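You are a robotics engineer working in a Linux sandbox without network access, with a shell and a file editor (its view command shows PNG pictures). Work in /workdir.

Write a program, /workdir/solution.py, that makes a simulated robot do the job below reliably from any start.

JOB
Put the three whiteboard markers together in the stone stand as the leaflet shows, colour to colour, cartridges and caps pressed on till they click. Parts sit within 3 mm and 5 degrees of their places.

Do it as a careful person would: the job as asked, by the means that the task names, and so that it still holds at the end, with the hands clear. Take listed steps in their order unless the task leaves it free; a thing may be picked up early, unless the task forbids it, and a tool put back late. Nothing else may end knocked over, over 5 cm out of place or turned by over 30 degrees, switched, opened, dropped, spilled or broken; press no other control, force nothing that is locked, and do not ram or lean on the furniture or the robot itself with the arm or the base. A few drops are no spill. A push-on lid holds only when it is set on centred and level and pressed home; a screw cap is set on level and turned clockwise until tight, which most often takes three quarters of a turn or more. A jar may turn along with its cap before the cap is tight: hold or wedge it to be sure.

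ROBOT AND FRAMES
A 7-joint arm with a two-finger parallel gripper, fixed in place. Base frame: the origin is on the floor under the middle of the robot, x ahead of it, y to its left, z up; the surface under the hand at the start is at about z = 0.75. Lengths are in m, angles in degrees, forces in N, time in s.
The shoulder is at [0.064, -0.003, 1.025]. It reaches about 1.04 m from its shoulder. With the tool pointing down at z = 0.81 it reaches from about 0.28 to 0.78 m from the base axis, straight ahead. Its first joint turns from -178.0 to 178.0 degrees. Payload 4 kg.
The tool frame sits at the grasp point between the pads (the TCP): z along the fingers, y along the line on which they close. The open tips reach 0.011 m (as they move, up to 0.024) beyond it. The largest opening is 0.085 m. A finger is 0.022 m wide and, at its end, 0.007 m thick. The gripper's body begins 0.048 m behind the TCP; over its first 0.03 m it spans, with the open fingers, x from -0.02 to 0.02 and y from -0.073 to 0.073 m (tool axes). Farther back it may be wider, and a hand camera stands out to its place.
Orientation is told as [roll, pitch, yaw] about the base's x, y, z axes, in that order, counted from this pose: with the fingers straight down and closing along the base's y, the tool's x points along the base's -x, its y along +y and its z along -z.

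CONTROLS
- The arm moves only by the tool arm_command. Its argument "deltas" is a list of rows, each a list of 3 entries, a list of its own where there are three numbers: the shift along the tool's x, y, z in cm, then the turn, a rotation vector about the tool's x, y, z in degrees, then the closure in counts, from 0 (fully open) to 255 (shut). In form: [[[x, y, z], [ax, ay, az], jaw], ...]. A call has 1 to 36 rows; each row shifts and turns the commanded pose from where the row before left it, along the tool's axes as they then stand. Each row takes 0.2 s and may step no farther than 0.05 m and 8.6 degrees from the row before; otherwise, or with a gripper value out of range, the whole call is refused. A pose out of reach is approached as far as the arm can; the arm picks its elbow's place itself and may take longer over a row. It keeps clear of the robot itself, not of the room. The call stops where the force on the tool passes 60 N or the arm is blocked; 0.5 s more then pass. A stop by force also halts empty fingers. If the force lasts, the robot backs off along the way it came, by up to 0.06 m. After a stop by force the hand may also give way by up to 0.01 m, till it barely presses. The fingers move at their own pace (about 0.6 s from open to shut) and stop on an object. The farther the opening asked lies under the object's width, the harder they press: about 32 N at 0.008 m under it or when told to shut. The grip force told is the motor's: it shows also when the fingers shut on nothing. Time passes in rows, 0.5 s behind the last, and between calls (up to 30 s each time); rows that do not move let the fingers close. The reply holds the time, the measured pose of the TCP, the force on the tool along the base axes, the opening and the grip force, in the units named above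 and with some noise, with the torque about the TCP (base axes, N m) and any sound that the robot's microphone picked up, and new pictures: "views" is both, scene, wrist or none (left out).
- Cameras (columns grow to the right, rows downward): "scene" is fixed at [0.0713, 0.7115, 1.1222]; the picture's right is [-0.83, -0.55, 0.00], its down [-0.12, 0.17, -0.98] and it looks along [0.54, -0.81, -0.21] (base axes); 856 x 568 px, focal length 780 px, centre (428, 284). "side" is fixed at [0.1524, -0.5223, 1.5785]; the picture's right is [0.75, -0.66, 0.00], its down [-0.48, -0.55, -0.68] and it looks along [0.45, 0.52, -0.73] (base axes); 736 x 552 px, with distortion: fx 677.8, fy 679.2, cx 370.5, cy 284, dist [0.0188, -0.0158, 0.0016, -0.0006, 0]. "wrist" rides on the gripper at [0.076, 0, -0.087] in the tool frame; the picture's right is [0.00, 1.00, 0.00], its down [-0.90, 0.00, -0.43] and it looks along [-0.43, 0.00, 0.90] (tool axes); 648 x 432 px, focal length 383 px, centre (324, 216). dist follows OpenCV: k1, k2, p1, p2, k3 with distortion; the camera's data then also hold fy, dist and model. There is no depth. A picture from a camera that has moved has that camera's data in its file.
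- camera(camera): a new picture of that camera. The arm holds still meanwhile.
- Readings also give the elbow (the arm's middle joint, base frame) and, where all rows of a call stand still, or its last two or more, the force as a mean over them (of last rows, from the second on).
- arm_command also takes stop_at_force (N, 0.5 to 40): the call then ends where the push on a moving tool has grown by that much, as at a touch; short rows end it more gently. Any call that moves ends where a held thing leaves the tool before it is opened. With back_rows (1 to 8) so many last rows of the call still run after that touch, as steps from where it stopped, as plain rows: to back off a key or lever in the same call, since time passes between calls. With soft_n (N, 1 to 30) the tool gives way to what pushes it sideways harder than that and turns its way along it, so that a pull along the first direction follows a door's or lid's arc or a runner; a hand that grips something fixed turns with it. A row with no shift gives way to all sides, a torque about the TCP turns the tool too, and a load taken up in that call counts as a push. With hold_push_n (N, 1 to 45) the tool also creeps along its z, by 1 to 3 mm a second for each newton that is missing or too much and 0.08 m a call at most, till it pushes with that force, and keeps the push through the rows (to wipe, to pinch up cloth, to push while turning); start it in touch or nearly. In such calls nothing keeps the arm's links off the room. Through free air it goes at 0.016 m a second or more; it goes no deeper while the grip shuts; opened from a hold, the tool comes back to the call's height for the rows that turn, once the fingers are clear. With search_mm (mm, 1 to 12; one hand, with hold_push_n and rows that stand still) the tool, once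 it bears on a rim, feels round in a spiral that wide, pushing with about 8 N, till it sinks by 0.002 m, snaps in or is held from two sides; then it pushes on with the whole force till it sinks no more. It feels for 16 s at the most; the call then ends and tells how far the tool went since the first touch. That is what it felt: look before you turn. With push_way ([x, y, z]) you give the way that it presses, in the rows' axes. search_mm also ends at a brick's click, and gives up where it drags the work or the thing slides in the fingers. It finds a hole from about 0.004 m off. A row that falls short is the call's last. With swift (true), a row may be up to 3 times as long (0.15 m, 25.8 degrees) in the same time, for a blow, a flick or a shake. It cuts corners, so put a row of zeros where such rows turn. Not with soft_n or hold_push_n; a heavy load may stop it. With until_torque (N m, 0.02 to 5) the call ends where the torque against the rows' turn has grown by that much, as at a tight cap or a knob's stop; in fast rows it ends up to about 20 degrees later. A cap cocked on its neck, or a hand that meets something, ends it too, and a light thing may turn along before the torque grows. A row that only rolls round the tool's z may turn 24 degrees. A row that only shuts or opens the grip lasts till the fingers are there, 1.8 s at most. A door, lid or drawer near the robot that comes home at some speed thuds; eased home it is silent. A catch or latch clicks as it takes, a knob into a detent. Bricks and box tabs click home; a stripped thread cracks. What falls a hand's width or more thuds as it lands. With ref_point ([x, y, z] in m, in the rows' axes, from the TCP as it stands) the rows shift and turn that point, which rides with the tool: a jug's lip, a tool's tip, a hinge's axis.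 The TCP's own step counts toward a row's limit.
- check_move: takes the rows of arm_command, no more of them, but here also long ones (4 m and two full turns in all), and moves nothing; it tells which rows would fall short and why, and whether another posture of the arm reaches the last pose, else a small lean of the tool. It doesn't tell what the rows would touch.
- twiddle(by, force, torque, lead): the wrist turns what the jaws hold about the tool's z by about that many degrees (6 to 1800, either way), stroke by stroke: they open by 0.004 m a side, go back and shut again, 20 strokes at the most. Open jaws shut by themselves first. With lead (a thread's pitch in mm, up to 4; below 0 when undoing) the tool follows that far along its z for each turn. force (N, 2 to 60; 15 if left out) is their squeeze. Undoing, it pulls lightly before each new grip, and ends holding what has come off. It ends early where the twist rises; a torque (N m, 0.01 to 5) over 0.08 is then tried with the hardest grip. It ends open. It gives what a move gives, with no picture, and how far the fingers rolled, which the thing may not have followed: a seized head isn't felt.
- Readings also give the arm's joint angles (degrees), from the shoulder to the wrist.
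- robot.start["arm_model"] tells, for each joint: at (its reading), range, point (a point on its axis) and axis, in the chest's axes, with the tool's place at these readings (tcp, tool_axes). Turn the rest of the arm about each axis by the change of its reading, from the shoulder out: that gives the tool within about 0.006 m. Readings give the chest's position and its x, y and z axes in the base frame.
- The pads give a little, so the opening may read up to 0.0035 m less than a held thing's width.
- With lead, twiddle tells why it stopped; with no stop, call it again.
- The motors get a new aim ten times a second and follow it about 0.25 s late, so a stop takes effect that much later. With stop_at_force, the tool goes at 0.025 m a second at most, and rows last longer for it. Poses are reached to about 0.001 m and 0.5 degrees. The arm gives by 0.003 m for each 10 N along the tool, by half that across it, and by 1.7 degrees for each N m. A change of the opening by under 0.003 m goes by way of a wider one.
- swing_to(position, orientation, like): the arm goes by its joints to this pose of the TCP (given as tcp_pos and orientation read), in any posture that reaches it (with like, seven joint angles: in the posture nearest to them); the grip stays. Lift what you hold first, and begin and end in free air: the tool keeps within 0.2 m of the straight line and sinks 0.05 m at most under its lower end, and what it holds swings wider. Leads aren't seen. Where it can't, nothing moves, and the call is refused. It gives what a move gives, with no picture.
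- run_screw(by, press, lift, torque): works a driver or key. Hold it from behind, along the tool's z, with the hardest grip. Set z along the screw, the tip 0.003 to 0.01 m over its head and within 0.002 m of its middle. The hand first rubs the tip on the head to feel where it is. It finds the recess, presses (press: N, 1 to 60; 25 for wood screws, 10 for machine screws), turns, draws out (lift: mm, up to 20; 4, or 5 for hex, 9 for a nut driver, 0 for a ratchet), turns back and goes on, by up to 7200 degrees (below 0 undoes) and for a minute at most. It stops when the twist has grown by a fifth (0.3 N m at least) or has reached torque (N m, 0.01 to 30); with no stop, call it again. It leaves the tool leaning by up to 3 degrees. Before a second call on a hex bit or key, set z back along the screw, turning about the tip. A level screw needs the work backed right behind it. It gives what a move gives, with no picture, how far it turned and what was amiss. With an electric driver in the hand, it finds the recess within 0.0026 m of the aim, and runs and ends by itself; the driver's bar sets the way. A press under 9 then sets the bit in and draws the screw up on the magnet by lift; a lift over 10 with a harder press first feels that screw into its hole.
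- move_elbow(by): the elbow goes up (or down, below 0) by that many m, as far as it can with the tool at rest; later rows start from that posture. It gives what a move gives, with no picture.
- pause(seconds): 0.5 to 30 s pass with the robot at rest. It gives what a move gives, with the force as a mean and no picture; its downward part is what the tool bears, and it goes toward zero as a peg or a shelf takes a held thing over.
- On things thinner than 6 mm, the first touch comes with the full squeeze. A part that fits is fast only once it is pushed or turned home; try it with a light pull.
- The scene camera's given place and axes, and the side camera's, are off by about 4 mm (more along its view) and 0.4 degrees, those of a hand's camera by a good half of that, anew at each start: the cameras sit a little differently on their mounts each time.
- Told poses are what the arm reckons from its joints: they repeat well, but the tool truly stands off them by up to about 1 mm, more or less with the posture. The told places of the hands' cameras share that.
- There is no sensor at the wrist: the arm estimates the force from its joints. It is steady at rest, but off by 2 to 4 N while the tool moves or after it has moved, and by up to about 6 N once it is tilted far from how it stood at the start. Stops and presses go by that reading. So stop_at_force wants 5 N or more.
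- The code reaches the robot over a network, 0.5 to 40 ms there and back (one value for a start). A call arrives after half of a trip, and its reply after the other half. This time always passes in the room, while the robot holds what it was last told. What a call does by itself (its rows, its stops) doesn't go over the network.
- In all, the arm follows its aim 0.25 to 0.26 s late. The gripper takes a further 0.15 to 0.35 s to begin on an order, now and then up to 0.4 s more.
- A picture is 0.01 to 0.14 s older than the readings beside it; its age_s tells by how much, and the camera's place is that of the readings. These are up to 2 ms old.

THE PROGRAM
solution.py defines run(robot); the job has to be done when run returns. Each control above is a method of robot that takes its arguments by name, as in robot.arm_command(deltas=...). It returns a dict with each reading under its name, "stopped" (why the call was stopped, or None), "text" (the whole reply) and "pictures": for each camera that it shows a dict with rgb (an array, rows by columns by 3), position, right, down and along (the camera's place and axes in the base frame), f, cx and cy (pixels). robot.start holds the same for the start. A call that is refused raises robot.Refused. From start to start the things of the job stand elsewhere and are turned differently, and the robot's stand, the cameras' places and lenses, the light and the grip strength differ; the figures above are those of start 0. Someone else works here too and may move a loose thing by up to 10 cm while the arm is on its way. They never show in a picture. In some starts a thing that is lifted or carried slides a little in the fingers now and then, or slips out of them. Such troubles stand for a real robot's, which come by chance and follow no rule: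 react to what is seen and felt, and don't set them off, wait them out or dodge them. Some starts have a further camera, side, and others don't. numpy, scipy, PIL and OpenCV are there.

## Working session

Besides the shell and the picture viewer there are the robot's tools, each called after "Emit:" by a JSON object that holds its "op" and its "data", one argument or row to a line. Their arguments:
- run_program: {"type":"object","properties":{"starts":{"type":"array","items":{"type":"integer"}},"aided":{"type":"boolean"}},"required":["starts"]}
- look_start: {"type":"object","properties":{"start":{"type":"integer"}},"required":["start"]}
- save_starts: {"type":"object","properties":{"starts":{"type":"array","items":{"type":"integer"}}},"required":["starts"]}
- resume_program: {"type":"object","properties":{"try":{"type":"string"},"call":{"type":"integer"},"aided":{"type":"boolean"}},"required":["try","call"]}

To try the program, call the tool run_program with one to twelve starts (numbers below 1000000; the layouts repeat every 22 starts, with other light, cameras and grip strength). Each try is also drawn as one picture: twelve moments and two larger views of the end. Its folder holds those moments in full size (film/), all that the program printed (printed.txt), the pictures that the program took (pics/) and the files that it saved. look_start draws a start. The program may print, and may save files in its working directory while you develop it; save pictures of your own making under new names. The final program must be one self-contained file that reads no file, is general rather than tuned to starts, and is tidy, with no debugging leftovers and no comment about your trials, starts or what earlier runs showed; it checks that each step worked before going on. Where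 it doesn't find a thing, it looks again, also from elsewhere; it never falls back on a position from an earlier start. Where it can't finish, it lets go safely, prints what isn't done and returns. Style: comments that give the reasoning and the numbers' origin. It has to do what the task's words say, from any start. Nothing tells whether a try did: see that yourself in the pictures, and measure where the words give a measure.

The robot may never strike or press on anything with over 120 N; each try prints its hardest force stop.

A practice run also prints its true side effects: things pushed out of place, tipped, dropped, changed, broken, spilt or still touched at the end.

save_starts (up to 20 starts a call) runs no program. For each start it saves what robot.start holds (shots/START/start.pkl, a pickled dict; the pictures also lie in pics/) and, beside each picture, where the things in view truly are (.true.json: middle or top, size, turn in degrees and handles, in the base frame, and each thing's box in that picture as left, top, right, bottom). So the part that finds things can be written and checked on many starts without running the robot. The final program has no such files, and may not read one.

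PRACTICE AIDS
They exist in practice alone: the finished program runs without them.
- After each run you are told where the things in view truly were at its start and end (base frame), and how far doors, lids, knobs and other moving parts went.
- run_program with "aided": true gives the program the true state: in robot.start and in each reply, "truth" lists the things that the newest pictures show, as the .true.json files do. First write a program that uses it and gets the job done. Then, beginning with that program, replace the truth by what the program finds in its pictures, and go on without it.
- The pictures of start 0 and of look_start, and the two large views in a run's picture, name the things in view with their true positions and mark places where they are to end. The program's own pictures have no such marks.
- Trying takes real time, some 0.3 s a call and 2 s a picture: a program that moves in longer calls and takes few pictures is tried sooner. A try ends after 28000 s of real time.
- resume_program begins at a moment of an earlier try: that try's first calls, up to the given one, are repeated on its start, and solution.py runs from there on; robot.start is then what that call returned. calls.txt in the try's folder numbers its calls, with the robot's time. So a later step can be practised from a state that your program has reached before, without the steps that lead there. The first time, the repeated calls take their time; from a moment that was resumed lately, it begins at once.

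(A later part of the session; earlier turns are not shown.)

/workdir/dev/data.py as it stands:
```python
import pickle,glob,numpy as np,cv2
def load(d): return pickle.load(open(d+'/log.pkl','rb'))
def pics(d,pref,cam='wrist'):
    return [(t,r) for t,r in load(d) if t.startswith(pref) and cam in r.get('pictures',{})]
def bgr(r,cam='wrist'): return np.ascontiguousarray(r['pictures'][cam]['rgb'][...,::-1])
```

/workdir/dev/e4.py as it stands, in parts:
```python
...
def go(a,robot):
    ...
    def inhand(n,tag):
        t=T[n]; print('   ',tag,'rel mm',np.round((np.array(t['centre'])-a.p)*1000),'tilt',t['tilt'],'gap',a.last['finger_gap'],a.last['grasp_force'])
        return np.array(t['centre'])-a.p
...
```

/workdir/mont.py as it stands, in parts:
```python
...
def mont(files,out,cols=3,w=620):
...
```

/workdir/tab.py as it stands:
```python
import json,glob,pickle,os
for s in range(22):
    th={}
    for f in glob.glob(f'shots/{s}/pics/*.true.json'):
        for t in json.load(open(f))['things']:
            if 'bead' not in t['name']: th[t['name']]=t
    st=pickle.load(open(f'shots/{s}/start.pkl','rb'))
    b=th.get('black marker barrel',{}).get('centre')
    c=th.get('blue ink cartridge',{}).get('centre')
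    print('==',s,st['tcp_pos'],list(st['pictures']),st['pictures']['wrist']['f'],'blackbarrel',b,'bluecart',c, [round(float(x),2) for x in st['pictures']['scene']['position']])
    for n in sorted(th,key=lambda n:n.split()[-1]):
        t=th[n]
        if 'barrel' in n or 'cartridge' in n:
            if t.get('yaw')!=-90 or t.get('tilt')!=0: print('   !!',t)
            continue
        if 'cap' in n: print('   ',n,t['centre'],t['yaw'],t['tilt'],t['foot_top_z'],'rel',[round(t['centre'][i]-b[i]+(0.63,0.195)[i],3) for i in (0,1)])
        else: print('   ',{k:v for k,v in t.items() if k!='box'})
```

View /workdir/start0/pics/000_scene.png

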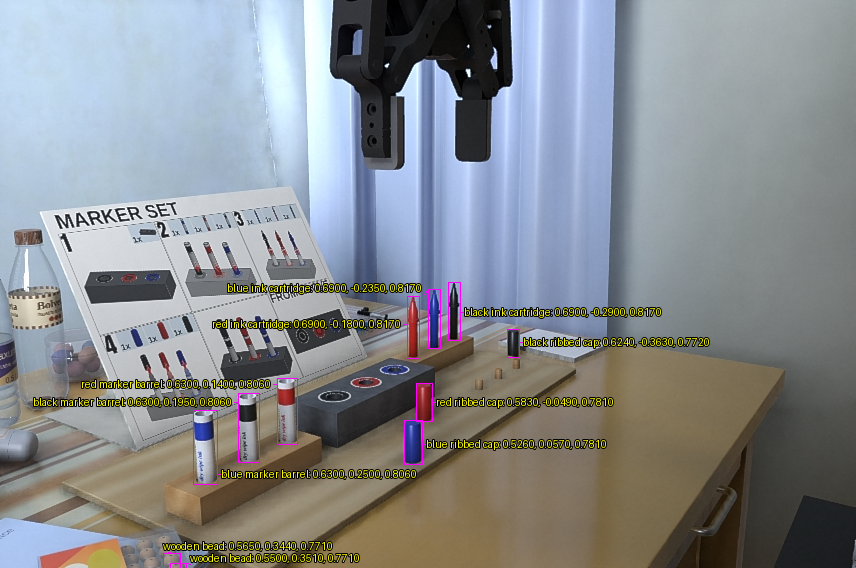

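```bash
cd /workdir && cat > dev/v1.py <<'E'
import sys; sys.path[:0]=['/workdir','/workdir/dev']
from data import *; from mont import mont
import glob
ds=sorted(glob.glob('runs/008_start*')+glob.glob('runs/009_start*'))
print(ds)
mont([bgr(pics(d,'find')[0][1]) for d in ds[:12]],'pics/a.png',3,640)
E
python3 dev/v1.py; python3 tab.py | head -40
```

```text
['runs/008_start1', 'runs/008_start2', 'runs/008_start3', 'runs/008_start6', 'runs/008_start7', 'runs/008_start8', 'runs/009_start26', 'runs/009_start27', 'runs/009_start31', 'runs/009_start32', 'runs/009_start33', 'runs/009_start34', 'runs/009_start36', 'runs/009_start38']
== 0 [0.3238, 0.3272, 1.1081] ['scene', 'wrist', 'side'] 383.3 blackbarrel [0.63, 0.195, 0.806] bluecart [0.69, -0.235, 0.817] [0.07, 0.71, 1.12]
    black ribbed cap [0.624, -0.363, 0.772] -175.0 0 [0.75, 0.793] rel [0.624, -0.363]
    red ribbed cap [0.583, -0.049, 0.781] -164.0 0 [0.759, 0.802] rel [0.583, -0.049]
    blue ribbed cap [0.526, 0.057, 0.781] 3.0 0 [0.759, 0.802] rel [0.526, 0.057]
== 1 [0.4232, 0.1786, 1.1124] ['scene', 'wrist', 'side'] 383.3 blackbarrel [0.58, 0.195, 0.806] bluecart [0.64, -0.235, 0.817] [0.4, 0.76, 1.1]
    black ribbed cap [0.693, -0.314, 0.781] -16.0 0 [0.759, 0.802] rel [0.743, -0.314]
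    red ribbed cap [0.728, -0.135, 0.781] 123.0 0 [0.759, 0.802] rel [0.778, -0.135]
    blue ribbed cap [0.501, -0.076, 0.781] -156.0 0 [0.759, 0.802] rel [0.551, -0.076]
== 2 [0.3305, -0.3029, 1.0697] ['scene', 'wrist', 'side'] 383.3 blackbarrel [0.73, 0.145, 0.806] bluecart [0.79, -0.285, 0.817] [0.29, 0.69, 1.08]
    black ribbed cap [0.648, -0.151, 0.781] -141.0 0 [0.759, 0.802] rel [0.548, -0.101]
    red ribbed cap [0.579, 0.024, 0.759] -109.0 91 [0.749, 0.77] rel [0.479, 0.074]
    blue ribbed cap [0.766, 0.079, 0.781] 140.0 0 [0.759, 0.802] rel [0.666, 0.129]
== 3 [0.4864, 0.2413, 1.0284] ['scene', 'wrist', 'side'] 383.3 blackbarrel [0.63, 0.195, 0.806] bluecart [0.69, -0.235, 0.817] [0.41, 0.74, 1.16]
    black ribbed cap [0.514, -0.363, 0.759] 168.0 91 [0.747, 0.771] rel [0.514, -0.363]
    red ribbed cap [0.737, -0.019, 0.781] 64.0 0 [0.759, 0.802] rel [0.737, -0.019]
    blue ribbed cap [0.649, -0.24, 0.781] 31.0 0 [0.759, 0.802] rel [0.649, -0.24]
== 4 [0.4298, -0.2503, 1.0591] ['scene', 'wrist', 'side'] 383.3 blackbarrel [0.68, 0.095, 0.806] bluecart [0.74, -0.335, 0.817] [0.43, 0.61, 1.14]
    {'name': 'marker work board', 'centre': [0.7, -0.12, 0.768], 'size': [0.64, 0.29, 0.037], 'yaw': -90.0, 'tilt': 0, 'foot_top_z': [0.75, 0.787]}
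    black ribbed cap [0.675, -0.35, 0.781] 121.0 0 [0.759, 0.802] rel [0.625, -0.25]
    red ribbed cap [0.578, -0.356, 0.781] 36.0 0 [0.759, 0.802] rel [0.528, -0.256]
    blue ribbed cap [0.562, -0.466, 0.772] -160.0 0 [0.75, 0.793] rel [0.512, -0.366]
    {'name': 'paper drawer', 'centre': [0.489, -0.298, 0.649], 'handles': [[0.304, -0.297, 0.665]], 'moves': 'slides', 'axis': [-1.0, 0.0, 0.0], 'now': 0.0, 'shut_open': [0.0, 0.3]}
    {'name': 'stone marker stand', 'centre': [0.7, -0.12, 0.78], 'size': [0.2, 0.074, 0.042], 'yaw': -90.0, 'tilt': 0, 'foot_top_z': [0.759, 0.801]}
== 5 [0.4755, 0.2639, 1.0392] ['scene', 'wrist', 'side'] 383.3 blackbarrel [0.58, 0.145, 0.806] bluecart [0.64, -0.285, 0.817] [0.37, 0.74, 1.09]
    black ribbed cap [0.725, -0.208, 0.781] -6.0 0 [0.759, 0.802] rel [0.775, -0.158]
    red ribbed cap [0.581, -0.376, 0.781] 164.0 0 [0.759, 0.802] rel [0.631, -0.326]
    blue ribbed cap [0.52, -0.017, 0.781] 68.0 0 [0.759, 0.802] rel [0.57, 0.033]
    {'name': 'case lid', 'centre': [0.534, 0.331, 0.779], 'handles': [[0.497, 0.35, 0.779]], 'moves': 'turns', 'axis': [-0.89, 0.45, 0.0], 'pivot': [0.559, 0.379, 0.779], 'now': -0.0, 'shut_open': [0.0, 170.0]}
== 6 [0.4789, -0.2581, 1.0604] ['scene', 'wrist', 'side'] 383.3 blackbarrel [0.63, 0.245, 0.806] bluecart [0.69, -0.185, 0.817] [0.26, 1.1, 1.33]
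    black ribbed cap [0.724, -0.121, 0.781] -82.0 0 [0.759, 0.802] rel [0.724, -0.171]
    red ribbed cap [0.466, -0.049, 0.772] -42.0 0 [0.75, 0.793] rel [0.466, -0.099]
    blue ribbed cap [0.486, -0.234, 0.772] 151.0 0 [0.75, 0.793] rel [0.486, -0.284]
    {'name': 'paper drawer', 'centre': [0.439, -0.148, 0.649], 'handles': [[0.254, -0.148, 0.665]], 'moves': 'slides', 'axis': [-1.0, 0.0, 0.0], 'now': 0.0, 'shut_open': [0.0, 0.3]}
    {'name': 'scribble pad', 'centre': [0.595, -0.4, 0.754], 'size': [0.105, 0.148, 0.008], 'yaw': -98.0, 'tilt': 0, 'foot_top_z': [0.75, 0.758]}
    {'name': 'stone marker stand', 'centre': [0.65, 0.03, 0.78], 'size': [0.2, 0.074, 0.042], 'yaw': -90.0, 'tilt': 0, 'foot_top_z': [0.759, 0.801]}
== 7 [0.4427, 0.1239, 1.0256] ['scene', 'wrist', 'side'] 383.3 blackbarrel [0.58, 0.245, 0.806] bluecart [0.64, -0.185, 0.817] [0.29, 0.82, 1.19]
    {'name': 'marker work board', 'centre': [0.6, 0.03, 0.768], 'size': [0.64, 0.29, 0.037], 'yaw': -90.0, 'tilt': 0, 'foot_top_z': [0.75, 0.787]}
    black ribbed cap [0.728, -0.329, 0.772] -94.0 0 [0.75, 0.793] rel [0.778, -0.379]
    red ribbed cap [0.426, 0.057, 0.759] -89.0 91 [0.747, 0.771] rel [0.476, 0.007]
    blue ribbed cap [0.716, 0.107, 0.781] -126.0 0 [0.759, 0.802] rel [0.766, 0.057]
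```

View /workdir/pics/a.png

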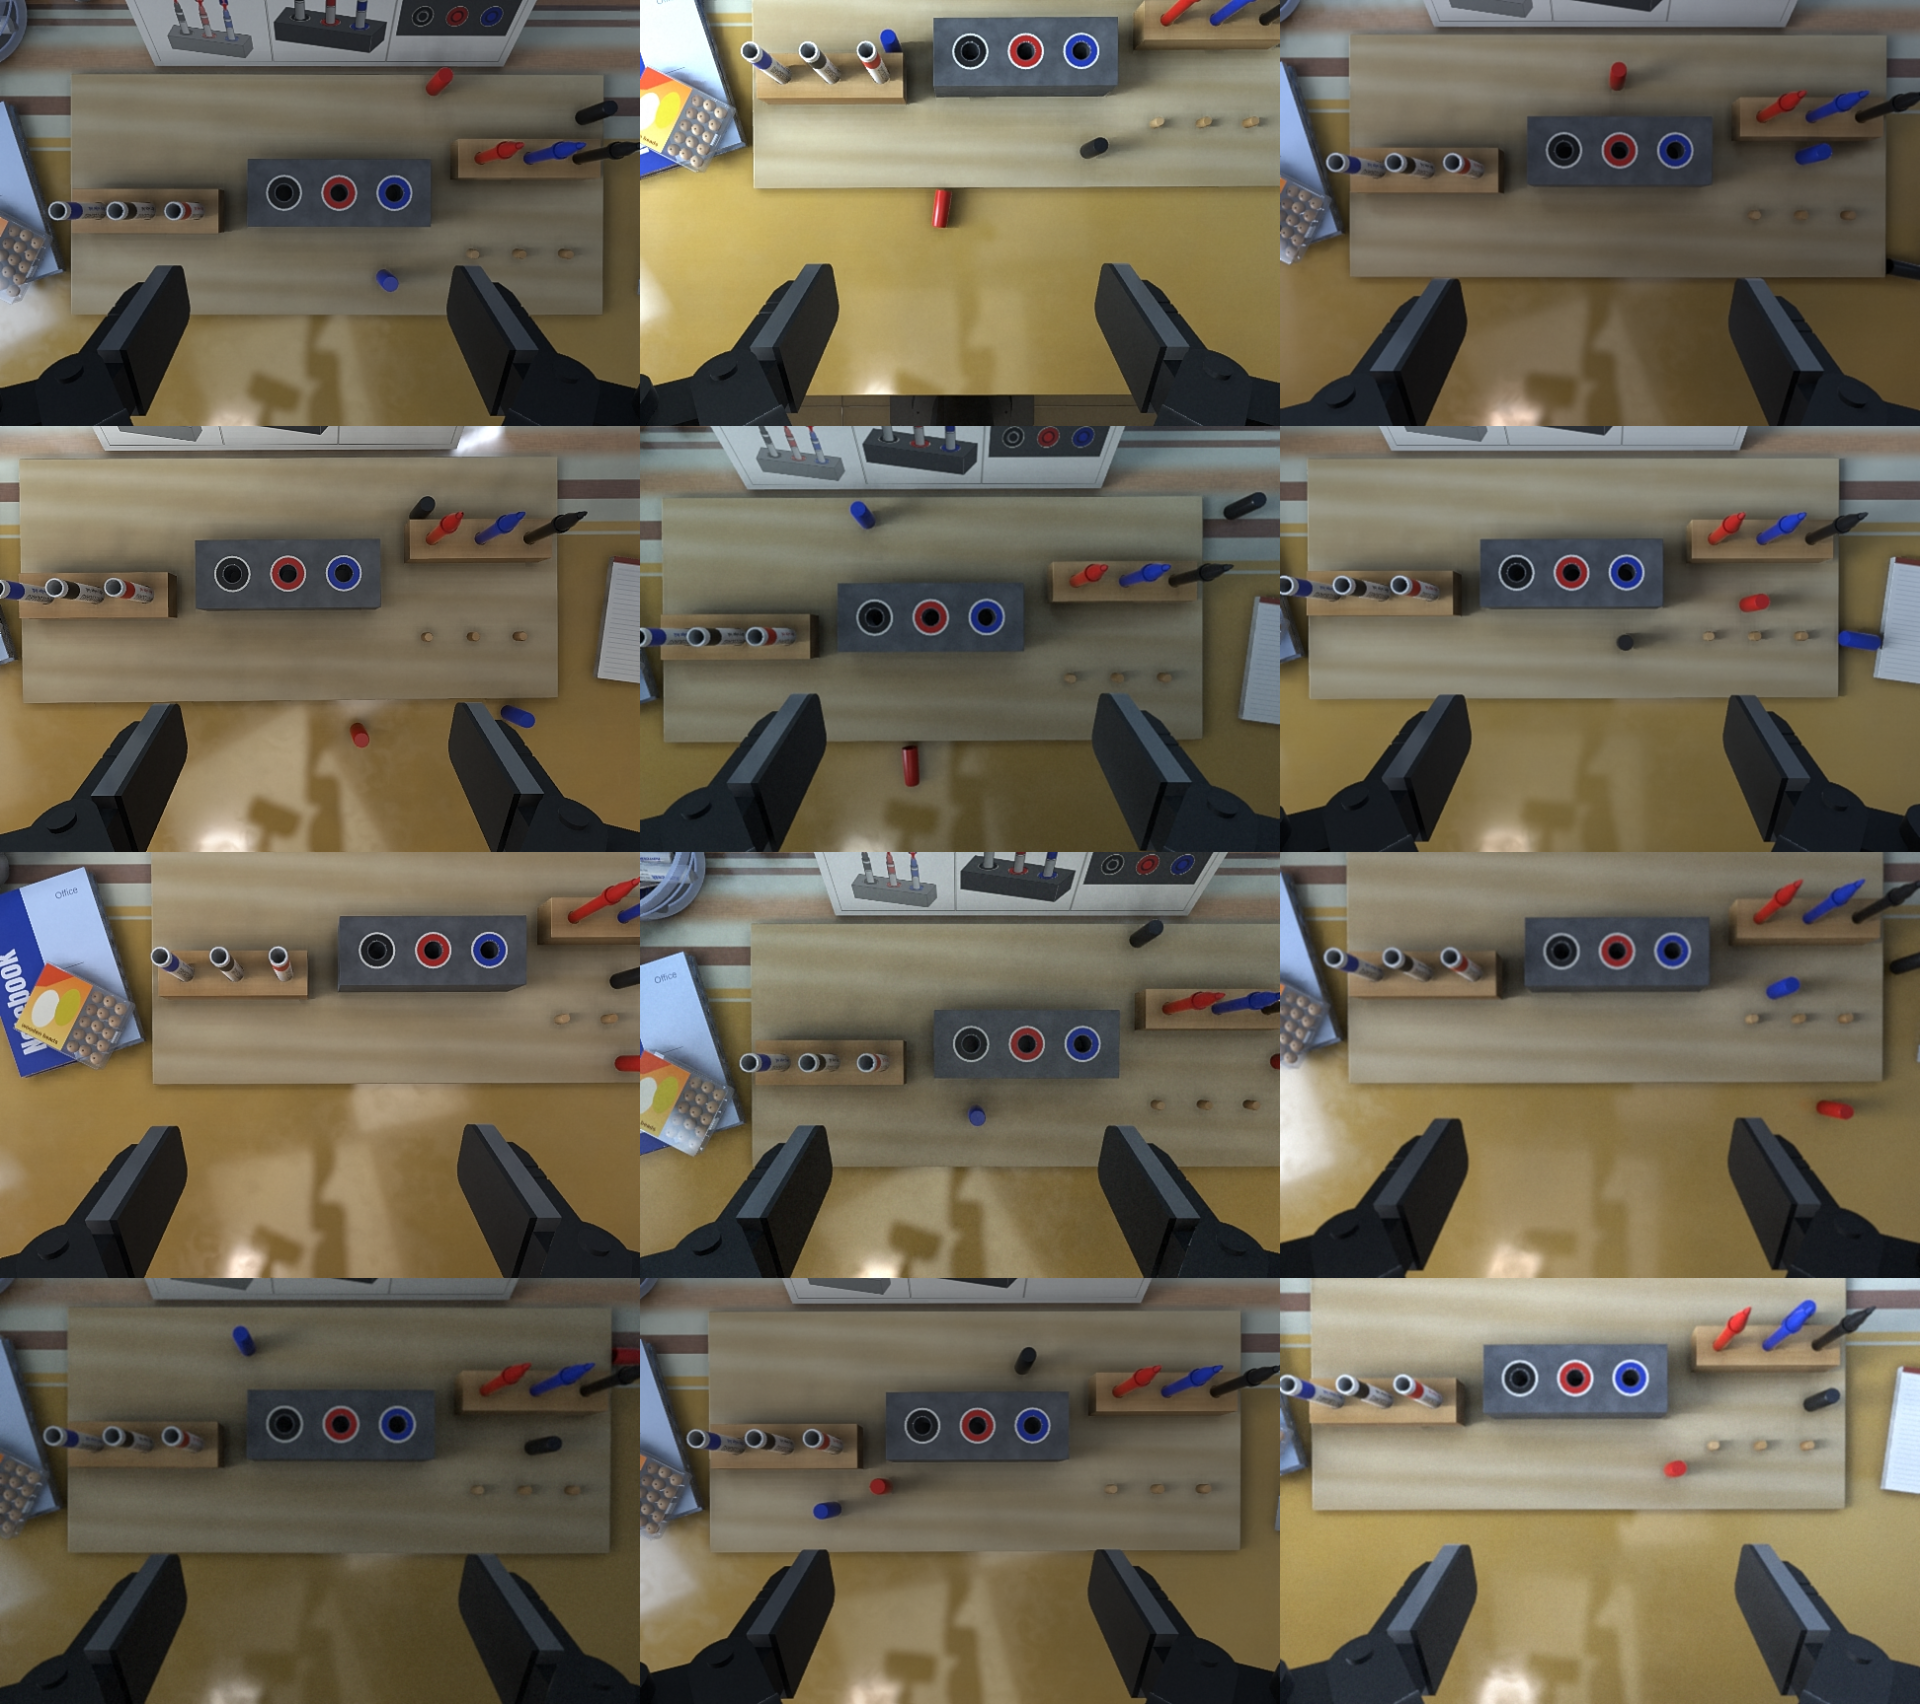

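```bash
cd /workdir && cat > dev/v1.py <<'E'
import sys; sys.path[:0]=['/workdir','/workdir/dev']
from data import *; from mont import mont
ims=[]
for d in ['runs/008_start1','runs/009_start36']:
    L=load(d)
    for pre in ('over','held'):
        for n in ('black marker barrel','blue marker barrel','black ink cartridge','red ink cartridge','black ribbed cap','blue ribbed cap'):
            r=[r for t,r in L if t==pre+' '+n and 'wrist' in r.get('pictures',{})][0]
            ims.append(bgr(r)[170:400,224:424])
print({k:v for k,v in r['pictures']['wrist'].items() if k!='rgb'})
mont(ims,'pics/a.png',6,330)
E
python3 dev/v1.py
```

```text
{'position': array([ 0.6294, -0.1289,  1.0663]), 'right': array([ 0.0038, -1.    , -0.0018]), 'down': array([-1.    , -0.0038,  0.008 ]), 'along': array([-0.008 ,  0.0018, -1.    ]), 'f': 383.3, 'cx': 324.0, 'cy': 216.0, 'age_s': 0.022}
```

View /workdir/pics/a.png

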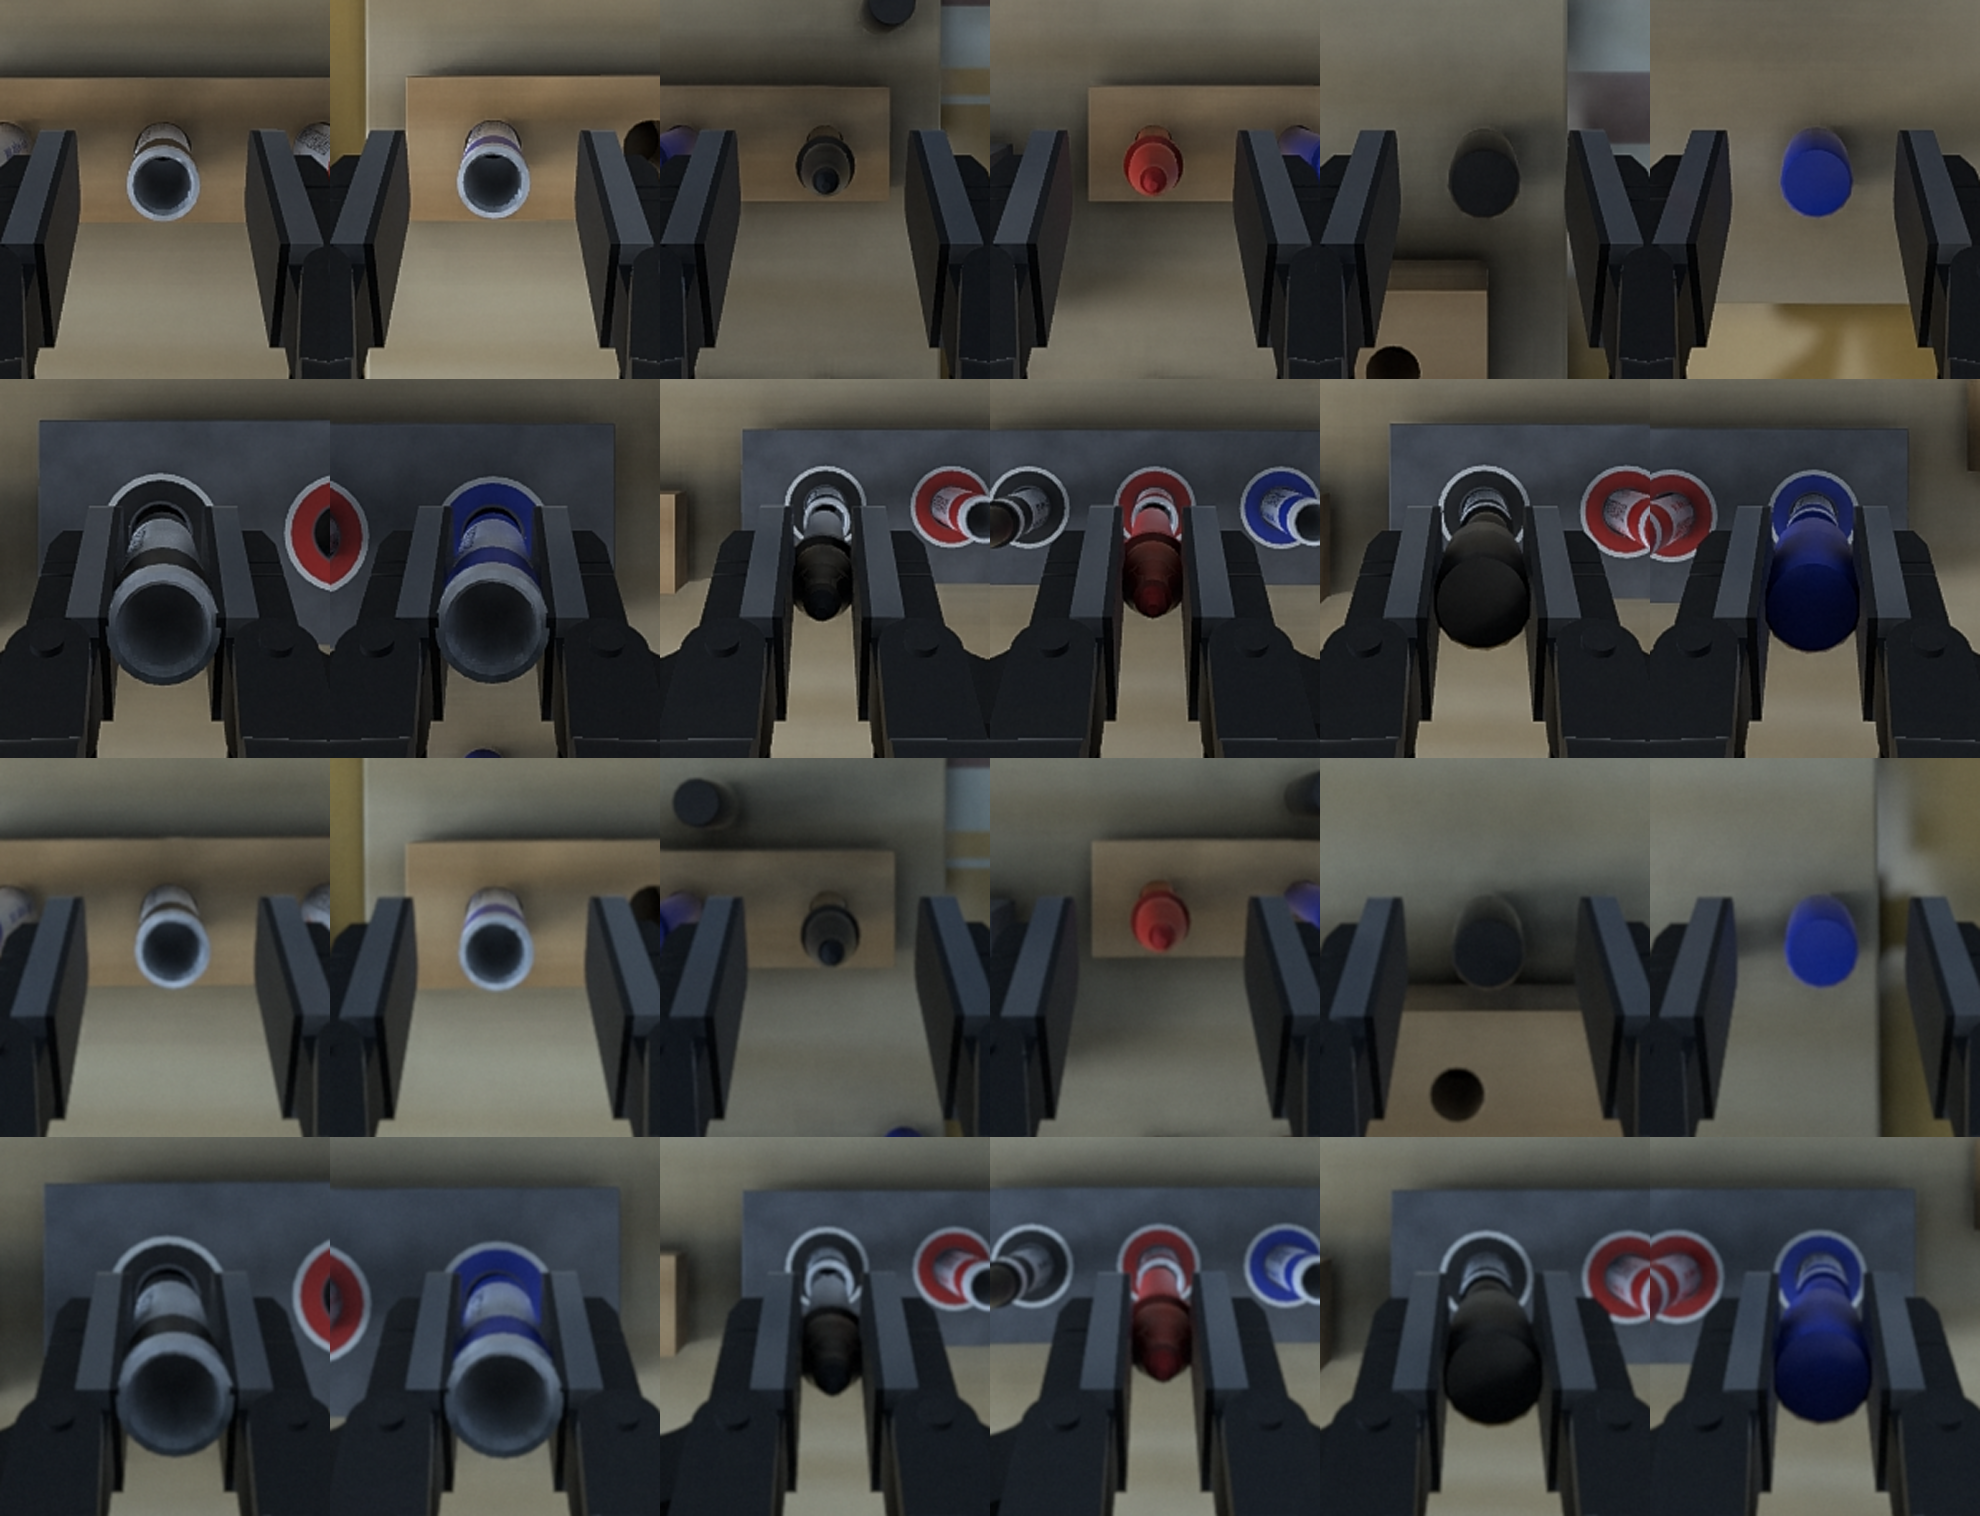

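```bash
cd /workdir && mkdir -p src && cat > src/a_geo.py <<'E'
"""Put three whiteboard markers together in their stone stand, colour to colour.

The wrist camera finds the stand by its three white rings, and the nine parts by their
colours and outlines. Barrels, cartridges and caps then go in, in the leaflet's order. Every
part is looked at just before it is gripped, in the fingers, and again once it is in place.

Lengths are in m and angles in degrees unless a name or a comment says otherwise. The sizes
of the kit and of the hand were measured in pictures.
"""
import itertools
from dataclasses import dataclass

import cv2
import numpy as np
from scipy.ndimage import maximum_filter
from scipy.optimize import least_squares
from scipy.spatial.transform import Rotation

MM = 0.001
X, Y, Z = np.eye(3)
COLOURS = ("black", "red", "blue")


class Trouble(Exception):
    """A step did not work; the text says what was seen or felt."""


# ---------------------------------------------------------------- geometry

def unit(v):
    return v / (np.linalg.norm(v, axis=-1, keepdims=True) + 1e-12)


def turn(vector):
    """The matrix of a rotation vector in degrees."""
    return Rotation.from_rotvec(np.radians(vector)).as_matrix()


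def turn_vector(matrix):
    return np.degrees(Rotation.from_matrix(matrix).as_rotvec())


def swing(a, b):
    """The shortest rotation vector that takes direction a to direction b."""
    normal = np.cross(a, b)
    return unit(normal) * np.degrees(np.arctan2(np.linalg.norm(normal), a @ b))


def bearing(v):
    return np.degrees(np.arctan2(v[1], v[0]))


def wrap(angle):
    return (angle + 180) % 360 - 180


def ramp(value, low, high):
    return np.clip((value - low) / (high - low), 0, 1)


def hand_axes(lean, heading=0.0):
    """Tool axes with the fingers leant from straight down toward the heading.

    The camera is on the side that they lean to. This keeps the last joint in the middle of
    its range, and at a lean of 25 the camera looks straight down.
    """
    return turn(heading * Z) @ turn(-lean * Y) @ np.diag([1.0, -1.0, -1.0])


@dataclass
class Box:
    centre: np.ndarray
    axes: np.ndarray
    half: np.ndarray

    @staticmethod
    def spanning(x, y, z):
        """An unturned box from its ranges in mm."""
        span = np.array([x, y, z]) * MM
        return Box(span.mean(1), np.eye(3), np.ptp(span, axis=1) / 2)

    def placed(self, origin, axes):
        return Box(origin + axes @ self.centre, axes @ self.axes, self.half)

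    def corners(self):
        signs = np.array(list(itertools.product((-1, 1), repeat=3)))
        return self.centre + (signs * self.half) @ self.axes.T


def clearance(these, those):
    """The least gap between two sets of boxes, by the separating-axis test.

    It never overstates the gap, and is below zero where two boxes overlap.
    """
    (ca, ra, ha), (cb, rb, hb) = (
        [np.array([getattr(b, k) for b in boxes]) for k in ("centre", "axes", "half")]
        for boxes in (these, those))
    ra, rb = np.broadcast_arrays(ra.transpose(0, 2, 1)[:, None], rb.transpose(0, 2, 1)[None])
    edges = np.cross(ra[:, :, :, None], rb[:, :, None]).reshape(*ra.shape[:2], 9, 3)
    ways = unit(np.concatenate([ra, rb, edges], axis=2))
    apart = np.abs(ways @ (ca[:, None] - cb[None])[..., None])
    apart -= np.abs(ways @ ra.swapaxes(2, 3)) @ ha[:, None, :, None]
    apart -= np.abs(ways @ rb.swapaxes(2, 3)) @ hb[None, :, :, None]
    return np.where(np.abs(ways).sum(-1) > 0.5, apart[..., 0], -1.0).max(2).min()


def tip_reach(gap):
    """How far the fingertips stand beyond the TCP: they swing on links 57 mm long."""
    return np.sqrt((57 * MM) ** 2 - (gap / 2 - 5 * MM) ** 2) - 33 * MM


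def hand_boxes(position, axes, gap):
    """The fingers, their links, the palm, the cameras and the wrist as boxes."""
    h, tip = gap / 2 / MM, tip_reach(gap) / MM
    spans = [((-20, 20), (-42, 42), (-80, -48)),
             ((-40, 40), (-42, 42), (-125, -78)),
             ((-54, -30), (-20, 20), (-124, -84)),
             ((30, 100), (-22, 22), (-122, -84)),
             ((35, 80), (-43, 43), (-165, -142)),
             ((-45, 45), (-45, 45), (-350, -125))]
    for s in (-1, 1):
        spans += [((-11, 11), (s * h, s * (h + 8)), (tip - 38, tip)),
                  ((-9, 9), (s * h, s * (h + 15)), (tip - 38, tip - 13)),
                  ((-14, 14), (s * (h + 2), s * (h + 27)), (tip - 52, tip - 30)),
                  ((-20, 20), (s * min(h + 2, 20), s * min(h + 48, 73)), (-85, tip - 48))]
    return [Box.spanning(*span).placed(position, axes) for span in spans]


# ---------------------------------------------------------------- the kit

@dataclass(eq=False)
class Kind:
    """A turned shape. Heights count from its foot, the end that is down in the marker."""
    name: str
    profile: np.ndarray    # rows of (height, radius)
    coloured: tuple = ()   # the ranges of height that have the marker's colour
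    circles: tuple = ()    # further edges: (height, radius, +1 if brighter outside, else -1)
    grip: float = 0.0      # where the middle of the pads holds it
    mouth: float = 0.0     # over the stand's top: the top of what it goes into or onto
    seat: float = 0.0      # over the stand's top: its foot, once it is home

    @property
    def length(self):
        return self.profile[-1, 0]

    def radius(self, height):
        return np.interp(height, *self.profile.T, left=0, right=0)


def in_m(*rows):
    return np.array(rows, float) * MM


# The white line round each hole of the stand.
RING = Kind("ring", in_m((0, 0)),
            circles=((0, 17.4 * MM, 1), (0, 19.65 * MM, -1)))
BARREL = Kind("barrel", in_m((0, 7.2), (1.6, 8.6), (94, 8.6)),
              coloured=in_m((0, 19.5), (69.5, 87.8)),
              circles=((94 * MM, 6.75 * MM, 1),),
              grip=74 * MM, mouth=0.0, seat=-32 * MM)
CARTRIDGE = Kind("cartridge",
                 in_m((0, 5.4), (1, 6.2), (80, 6.2), (80.1, 7.7), (84, 7.7), (84.1, 6.5),
                      (96, 6.5), (104, 3.8), (109, 3.45), (109.1, 2.35), (117, 2.0)),
                 coloured=in_m((0, 117)),
                 grip=106 * MM, mouth=62 * MM, seat=-18 * MM)
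CAP = Kind("cap", in_m((0, 9.35), (42.7, 8.3), (43.5, 7.6)),
           coloured=in_m((0, 43.5)),
           grip=36 * MM, mouth=99 * MM, seat=66 * MM)
KINDS = (BARREL, CARTRIDGE, CAP)


@dataclass(eq=False)
class Part:
    kind: Kind
    colour: str
    foot: np.ndarray
    axes: np.ndarray       # the third column runs from the foot to the top

    @property
    def axis(self):
        return self.axes[:, 2]

    @property
    def tilt(self):
        return np.linalg.norm(swing(Z, self.axis))

    def at(self, height):
        return self.foot + height * self.axis

    def placed(self, origin, axes):
        return Part(self.kind, self.colour, origin + axes @ self.foot, axes @ self.axes)

    def box(self):
        radius, half = self.kind.profile[:, 1].max(), self.kind.length / 2
        return Box(self.at(half), self.axes, np.array([radius, radius, half]))

    def __str__(self):
        return f"{self.colour} {self.kind.name}"
E
cat > src/b_vis.py <<'E'


# ---------------------------------------------------------------- seeing

class View:
    """A picture of the wrist camera, with the pose of the tool when it was taken."""

    def __init__(self, picture, position, axes, gap, mount):
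        self.f, self.centre = picture["f"], np.array([picture["cx"], picture["cy"]]) - 0.5
        self.rgb = np.asarray(picture["rgb"], np.float32)
        self.position, self.axes, self.gap = position, axes, gap
        self.smooth = np.log(cv2.GaussianBlur(self.rgb, (0, 0), 0.7) + 20)
        self.maps = {}
        self.set_mount(mount)

    def set_mount(self, mount):
        """mount: the camera's place and its right, down and along axes in the tool frame."""
        self.eye, self.eye_axes = self.position + self.axes @ mount[0], self.axes @ mount[1]
        self.depth = None

    def project(self, points):
        """Pixels and depths of points in the base frame."""
        local = (points - self.eye) @ self.eye_axes
        depth = np.maximum(local[..., 2], 1 * MM)
        return local[..., :2] / depth[..., None] * self.f + self.centre, depth

    def hide_behind(self, boxes):
        """Note how far the view is free, pixel by pixel, before it meets a box or the hand."""
        size = np.array(self.rgb.shape[1::-1])
        self.depth = np.full(self.rgb.shape[:2], 9.0, np.float32)
        for box in list(boxes) + hand_boxes(self.position, self.axes, self.gap):
            pixels, depths = self.project(box.corners())
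            (u0, v0), (u1, v1) = (np.clip(p, 0, size).astype(int)
                                  for p in (pixels.min(0), pixels.max(0) + 1))
            if depths.max() < 20 * MM or u0 == u1 or v0 == v1:
                continue
            u, v = (np.float32((g - c) / self.f) for g, c in
                    zip((np.arange(u0, u1)[None], np.arange(v0, v1)[:, None]), self.centre))
            start = (self.eye - box.centre) @ box.axes
            enter, leave = 0.0, 9.0
            for k, (a, b, c) in enumerate(np.float32(box.axes.T @ self.eye_axes)):
                rate = a * u + b * v + c + np.float32(1e-9)
                near, far = (np.float32(s * box.half[k] - start[k]) / rate for s in (-1, 1))
                enter = np.maximum(enter, np.minimum(near, far))
                leave = np.minimum(leave, np.maximum(near, far))
            patch = self.depth[v0:v1, u0:u1]
            np.minimum(patch, enter, out=patch, where=(enter < leave) & (enter > 0))
        self.depth = cv2.erode(self.depth, np.ones((3, 3), np.uint8))
        return self

    def sample(self, image, pixels):
        flat = np.float32(pixels).reshape(-1, 2)
        rows = -(-len(flat) // 1024)    # OpenCV wants a map with two short sides
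        grid = np.resize(flat, (rows, 1024, 2))
        values = cv2.remap(image, grid, None, cv2.INTER_LINEAR, borderMode=cv2.BORDER_REPLICATE)
        return values.reshape(rows * 1024, -1)[:len(flat)].reshape(
            pixels.shape[:-1] + image.shape[2:])

    def shows(self, points):
        """The pixels of points, and which of the points are in the picture and unhidden."""
        if self.depth is None:
            self.hide_behind([])
        pixels, depth = self.project(points)
        inner = np.clip(pixels, 2, np.array(self.rgb.shape[1::-1]) - 3)
        u, v = np.moveaxis(np.rint(inner).astype(int), -1, 0)
        return pixels, (inner == pixels).all(-1) & (depth < self.depth[v, u] + 2 * MM)

    def evidence(self, colour):
        """How much each pixel looks like a colour, from 0 to 1.

        Ratios of channels do not change with the light's strength. The logarithm of red over
        green is near 1.4 on the red parts and under 0.45 on wood; that of blue over the rest
        is near 1.3 on the blue parts and 0.3 on the stone. Black is a third as bright as
        what lies round it, a shadow more than half. White is neither dark nor warm as wood.
        """
        if not self.maps:
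            soft = cv2.GaussianBlur(self.rgb, (0, 0), 0.8) + 8
            r, g, b = np.moveaxis(np.log(soft), -1, 0)
            bright = soft.max(-1)
            around = cv2.morphologyEx(bright, cv2.MORPH_CLOSE, np.ones((61, 61), np.uint8))
            red, blue = ramp(r - g, 0.5, 0.85), ramp(b - (r + g) / 2, 0.45, 0.8)
            black = ramp(bright / around, 0.6, 0.42) * (1 - red) * (1 - blue)
            white = ramp(b - r, -0.22, -0.08) * (1 - black) * (1 - blue)
            self.maps = dict(red=red, blue=blue, black=black, white=white)
        return self.maps[colour]


def edge_points(part, eye):
    """Points on the edges that a part shows to an eye.

    Returns the points, the edges' directions, a direction out of the part at each, and the
    sign of the step in brightness outward (0 where it depends on the background).
    """
    kind, sight = part.kind, (eye - part.foot) @ part.axes
    rows = []    # height, radius, angle round the axis, sign, slope (nan along a circle)
    circles = list(kind.circles) + [(h, r, 0) for h, r in kind.profile if r > 0]
    for height, radius, sign in circles:
        angles = np.linspace(0, 2 * np.pi, int(2 * np.pi * radius / (1.5 * MM)), endpoint=False)
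        rows += [(height, radius, angle, sign, np.nan) for angle in angles]
    for (h0, r0), (h1, r1) in zip(kind.profile, kind.profile[1:]):
        # A cone's outline runs where the line of sight grazes it.
        slope = (r1 - r0) / (h1 - h0)
        cosine = (r0 + slope * (sight[2] - h0)) / np.hypot(*sight[:2])
        if abs(cosine) < 1:
            seen = (h1 - h0) * np.hypot(*sight[:2]) / np.linalg.norm(sight - h0 * Z)
            for height in np.linspace(h0, h1, int(seen / (1.5 * MM)) + 2)[1:-1]:
                for side in (-1, 1):
                    angle = np.arctan2(sight[1], sight[0]) + side * np.arccos(cosine)
                    rows.append((height, r0 + slope * (height - h0), angle, 0, slope))
    height, radius, angle, sign, slope = np.array(rows).T
    out = np.stack([np.cos(angle), np.sin(angle), 0 * angle], 1)
    points = out * radius[:, None] + height[:, None] * Z
    along = np.where(np.isnan(slope)[:, None], np.cross(Z, out), Z + out * slope[:, None])
    # Leave out what the part itself hides: follow each line of sight back to the eye.
    steps = np.geomspace(0.5 * MM, 120 * MM, 40)[:, None, None]
    path = points + steps * unit(sight - points)
    hidden = np.hypot(path[..., 0], path[..., 1]) < kind.radius(path[..., 2]) - 0.15 * MM
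    keep = ~hidden.any(0)
    points, along, out = (a[keep] @ part.axes.T for a in (points, along, out))
    return points + part.foot, along, out, sign[keep]


def measure_edges(part, view, reach):
    """Look across each edge of a part, up to `reach` pixels or so, for the picture's edge.

    Returns the points, how their pixels move across the edge per m of shift, the offsets
    found in pixels, and weights that grow with the contrast.
    """
    points, along, out, sign = edge_points(part, view.eye)
    pixels, seen = view.shows(points)
    if not seen.any():
        return np.zeros((0, 3)), np.zeros((0, 3)), np.zeros(0), np.zeros(0)
    points, along, out, sign, pixels = (a[seen] for a in (points, along, out, sign, pixels))
    rates = np.stack([view.project(points + 1e-5 * e)[0] - pixels for e in (X, Y, Z)], 2) / 1e-5
    normal = unit((rates @ along[..., None])[:, ::-1, 0] * [1, -1])
    across = (normal[:, None] @ rates)[:, 0]
    flip = np.where((across * out).sum(1) < 0, -1, 1)[:, None]
    normal, across = normal * flip, across * flip
    count = int(4 * reach) + 3
    offsets = np.arange(-count, count + 1) * 0.5
    line = view.sample(view.smooth, pixels[:, None] + offsets[:, None] * normal[:, None])
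    step = line[:, 2:] - line[:, :-2]
    strength = np.where(sign[:, None] == 0, np.linalg.norm(step, axis=2) / np.sqrt(3),
                        sign[:, None] * step.mean(2))
    before, here, after = strength[:, :-2], strength[:, 1:-1], strength[:, 2:]
    offsets = offsets[2:-2]
    merit = np.where((here > before) & (here >= after), here, 0)
    merit = merit * np.exp(-0.5 * (offsets / reach) ** 2)
    best = np.arange(len(points)), merit.argmax(1)
    bend = np.minimum(before[best] - 2 * here[best] + after[best], -1e-6)
    found = offsets[best[1]] + np.clip(0.25 * (before[best] - after[best]) / bend, -0.25, 0.25)
    # Grain makes steps of up to 2 % a pixel; one of 12 % is a sure edge.
    return points, across, found, ramp(here[best], 0.02, 0.12) * (merit[best] > 0)


def fit(part, views, spread, pivot=0.0, reach=2.5 * MM):
    """Shift and tilt a part till its edges lie on those in the pictures.

    spread says how far the pose given may be off: three shifts of the point at the height
    `pivot` along the part's axes, in mm, and the tilts about its first two, in degrees.
    Returns the part and the share of its edges that were found within a pixel.
    """
    scale = np.array(spread) * np.array([MM] * 3 + [np.pi / 180] * 2)
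    anchor, axes, state, share = part.at(pivot), part.axes, np.zeros(5), 0.0
    for narrowing in (1, 1, 0.7, 0.5, 0.35, 0.25, 0.15, 0.15, 0.15):
        matrix, vector, hits = np.eye(5), -state, [np.zeros(0)]
        for view in views:
            window = max(1.0, narrowing * reach * view.f / np.linalg.norm(anchor - view.eye))
            points, across, found, weight = measure_edges(part, view, min(window, 12))
            hits.append((weight > 0.2) & (np.abs(found) < 1))
            lever = np.cross(points - part.at(pivot), across)
            rows = np.hstack([across @ axes, lever @ axes[:, :2]]) * scale
            # Neighbouring points share their errors, so each counts as good to 1 pixel only.
            weight = weight / (1 + (found / (0.6 * window)) ** 2)
            matrix += rows.T @ (rows * weight[:, None])
            vector = vector + rows.T @ (weight * found)
        state = state + np.linalg.solve(matrix, vector)
        change = state * scale
        tilted = turn(np.degrees(axes[:, :2] @ change[3:])) @ axes
        part = Part(part.kind, part.colour, anchor + axes @ change[:3] - pivot * tilted[:, 2],
                    tilted)
        hits = np.concatenate(hits)
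        share = hits.sum() / max(len(hits), 20)
    return part, share


def likeness(kind, colour, feet, ups, views, lowest=0.0):
    """How well poses of a part (feet and axes, a row each) explain the colours seen.

    It is the evidence for the colour inside the outline less that just outside it, as a mean
    over the views that show most of the part: near 0.8 for the true pose. Heights under
    `lowest` are left out, for a part that stands in a hole.
    """
    heights = np.linspace(lowest + 3 * MM, kind.length - 3 * MM, 7 if kind is CAP else 14)
    radii = kind.radius(heights)[:, None]
    tinted = np.array([any(a < h < b for a, b in kind.coloured) for h in heights])
    # The barrel's two short bands count as much as its long white middle.
    weights = np.repeat(np.where(tinted, 1 / tinted.sum(), 1 / max((~tinted).sum(), 1)), 3)
    spine = feet[:, None] + heights[:, None] * ups[:, None]
    total, count = np.zeros(len(feet)), np.zeros(len(feet))
    for view in views:
        sight = unit(spine.mean(1) - view.eye)
        side = unit(np.cross(ups, sight) + 1e-6)[:, None]
        onward = np.cross(sight[:, None], side)
        slant = np.abs((sight * ups).sum(1))[:, None, None]
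        # Colours are read on the surface that faces the eye.
        front = unit(np.cross(side, ups[:, None]))
        front *= -np.sign((front * sight[:, None]).sum(-1, keepdims=True))
        inside = np.stack([spine + radii * (k * side + np.sqrt(1 - k * k) * front)
                           for k in (-0.6, 0, 0.6)], 2).reshape(len(feet), -1, 3)
        rim = [spine[:, tinted] + s * (radii[tinted] + 2.5 * MM) * side for s in (-1, 1)]
        for end, s in ((0, -1), (-1, 1)):
            if tinted[end] and (s > 0 or lowest == 0):
                tip = spine[:, [end]] + s * 3 * MM * ups[:, None]
                tip = tip + s * (radii[end] * slant + 2.5 * MM) * onward
                rim += [tip + k * radii[end] * side for k in (-0.5, 0, 0.5)]
        pixels, seen = view.shows(inside)
        if not seen.any():
            continue
        match = view.sample(view.evidence(colour), pixels)
        if not tinted.all():
            match = np.where(np.repeat(tinted, 3), match,
                             view.sample(view.evidence("white"), pixels))
        within = (match * seen) @ weights / (seen @ weights + 1e-9)
        pixels, clear = view.shows(np.concatenate(rim, 1))
        spill = (view.sample(view.evidence(colour), pixels) * clear).sum(1) / (clear.sum(1) + 1e-9)
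        # Seen end on, a glossy side mirrors the table instead of showing its colour.
        trust = ramp(seen.mean(1), 0.5, 0.9) * ramp(slant[:, 0, 0], 1.0, 0.93)
        total += trust * (within - spill)
        count += trust
    return total / (count + 0.3)
E
cat > dev/off.py <<'E'
# offline helpers
import sys; sys.path[:0]=['/workdir','/workdir/dev']
import glob,pickle,time
from data import *; from mont import mont
exec(''.join(open(f).read() for f in sorted(glob.glob('/workdir/src/[a-c]_*.py'))))
np.set_printoptions(precision=2,suppress=True,linewidth=170)
DS=sorted(glob.glob('runs/008_start*')+glob.glob('runs/009_start*'))
def nominal():
    al=np.array([-0.430,0,0.9028]); r=Y
    return np.array([0.0757,0,-0.087]),np.stack([r,np.cross(al,r),al],1)
def views_of(d,pref=''):
    out=[];gap=0.085
    for t,r in load(d):
        gap=r.get('finger_gap',gap)
        if t.startswith(pref) and 'wrist' in r.get('pictures',{}) and 'pose' in r:
            v=View(r['pictures']['wrist'],r['pose'][0],r['pose'][1],gap,nominal()); v.tag=t; v.truth={x['name']:x for x in r.get('truth',[])}; out.append(v)
    return out
NAME={'barrel':'marker barrel','cartridge':'ink cartridge','cap':'ribbed cap'}
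def draw(view,parts,zoom=1,box=None,col=(0,255,0)):
    im=np.uint8(view.rgb[...,::-1]).copy()
    im=np.uint8(255*(im/255.)**0.7)
    u0=v0=0
    if box is not None:
        c,w,h=box; u0=int(np.clip(c[0]-w/2,0,648-w)); v0=int(np.clip(c[1]-h/2,0,432-h)); im=im[v0:v0+h,u0:u0+w]
    im=cv2.resize(im,None,fx=zoom,fy=zoom,interpolation=cv2.INTER_CUBIC)
    for p in parts:
        P=edge_points(p,view.eye)[0]; px,seen=view.shows(P)
        for (u,v),s in zip(px,seen):
            if abs(u)<2000 and abs(v)<2000: cv2.circle(im,(int((u-u0+0.5)*zoom),int((v-v0+0.5)*zoom)),1 if zoom>2 else 0,col if s else (255,0,255),-1)
    return im
E
cat > dev/v1.py <<'E'
exec(open('dev/off.py').read())
ims=[]
for d in ['runs/008_start3','runs/009_start36','runs/008_start2','runs/009_start33']:
    vs=views_of(d,'survey')
    for v in (vs[0],vs[2]):
        t=time.time(); v.hide_behind([]); t1=time.time()
        e=np.zeros(v.rgb.shape)
        e[...,2]=v.evidence('red'); e[...,0]=v.evidence('blue'); e[...,1]=v.evidence('black'); e+=v.evidence('white')[...,None]*0.4
        print(t1-t,time.time()-t1)
        im=np.uint8(v.rgb[...,::-1]).copy(); m=np.uint8(v.depth<1); im[cv2.morphologyEx(m,cv2.MORPH_GRADIENT,np.ones((2,2)))>0]=(0,255,0)
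        ims+=[im,np.uint8(np.clip(e,0,1)*255)]
mont(ims,'pics/a.png',4,480)
E
python3 dev/v1.py
```

```text
0.009727716445922852 0.028895854949951172
0.006340503692626953 0.023691415786743164
0.0059545040130615234 0.022003650665283203
0.005486726760864258 0.020734310150146484
0.00853419303894043 0.0305483341217041
0.008491039276123047 0.030869245529174805
0.008616447448730469 0.030849218368530273
0.008540868759155273 0.0305328369140625
```

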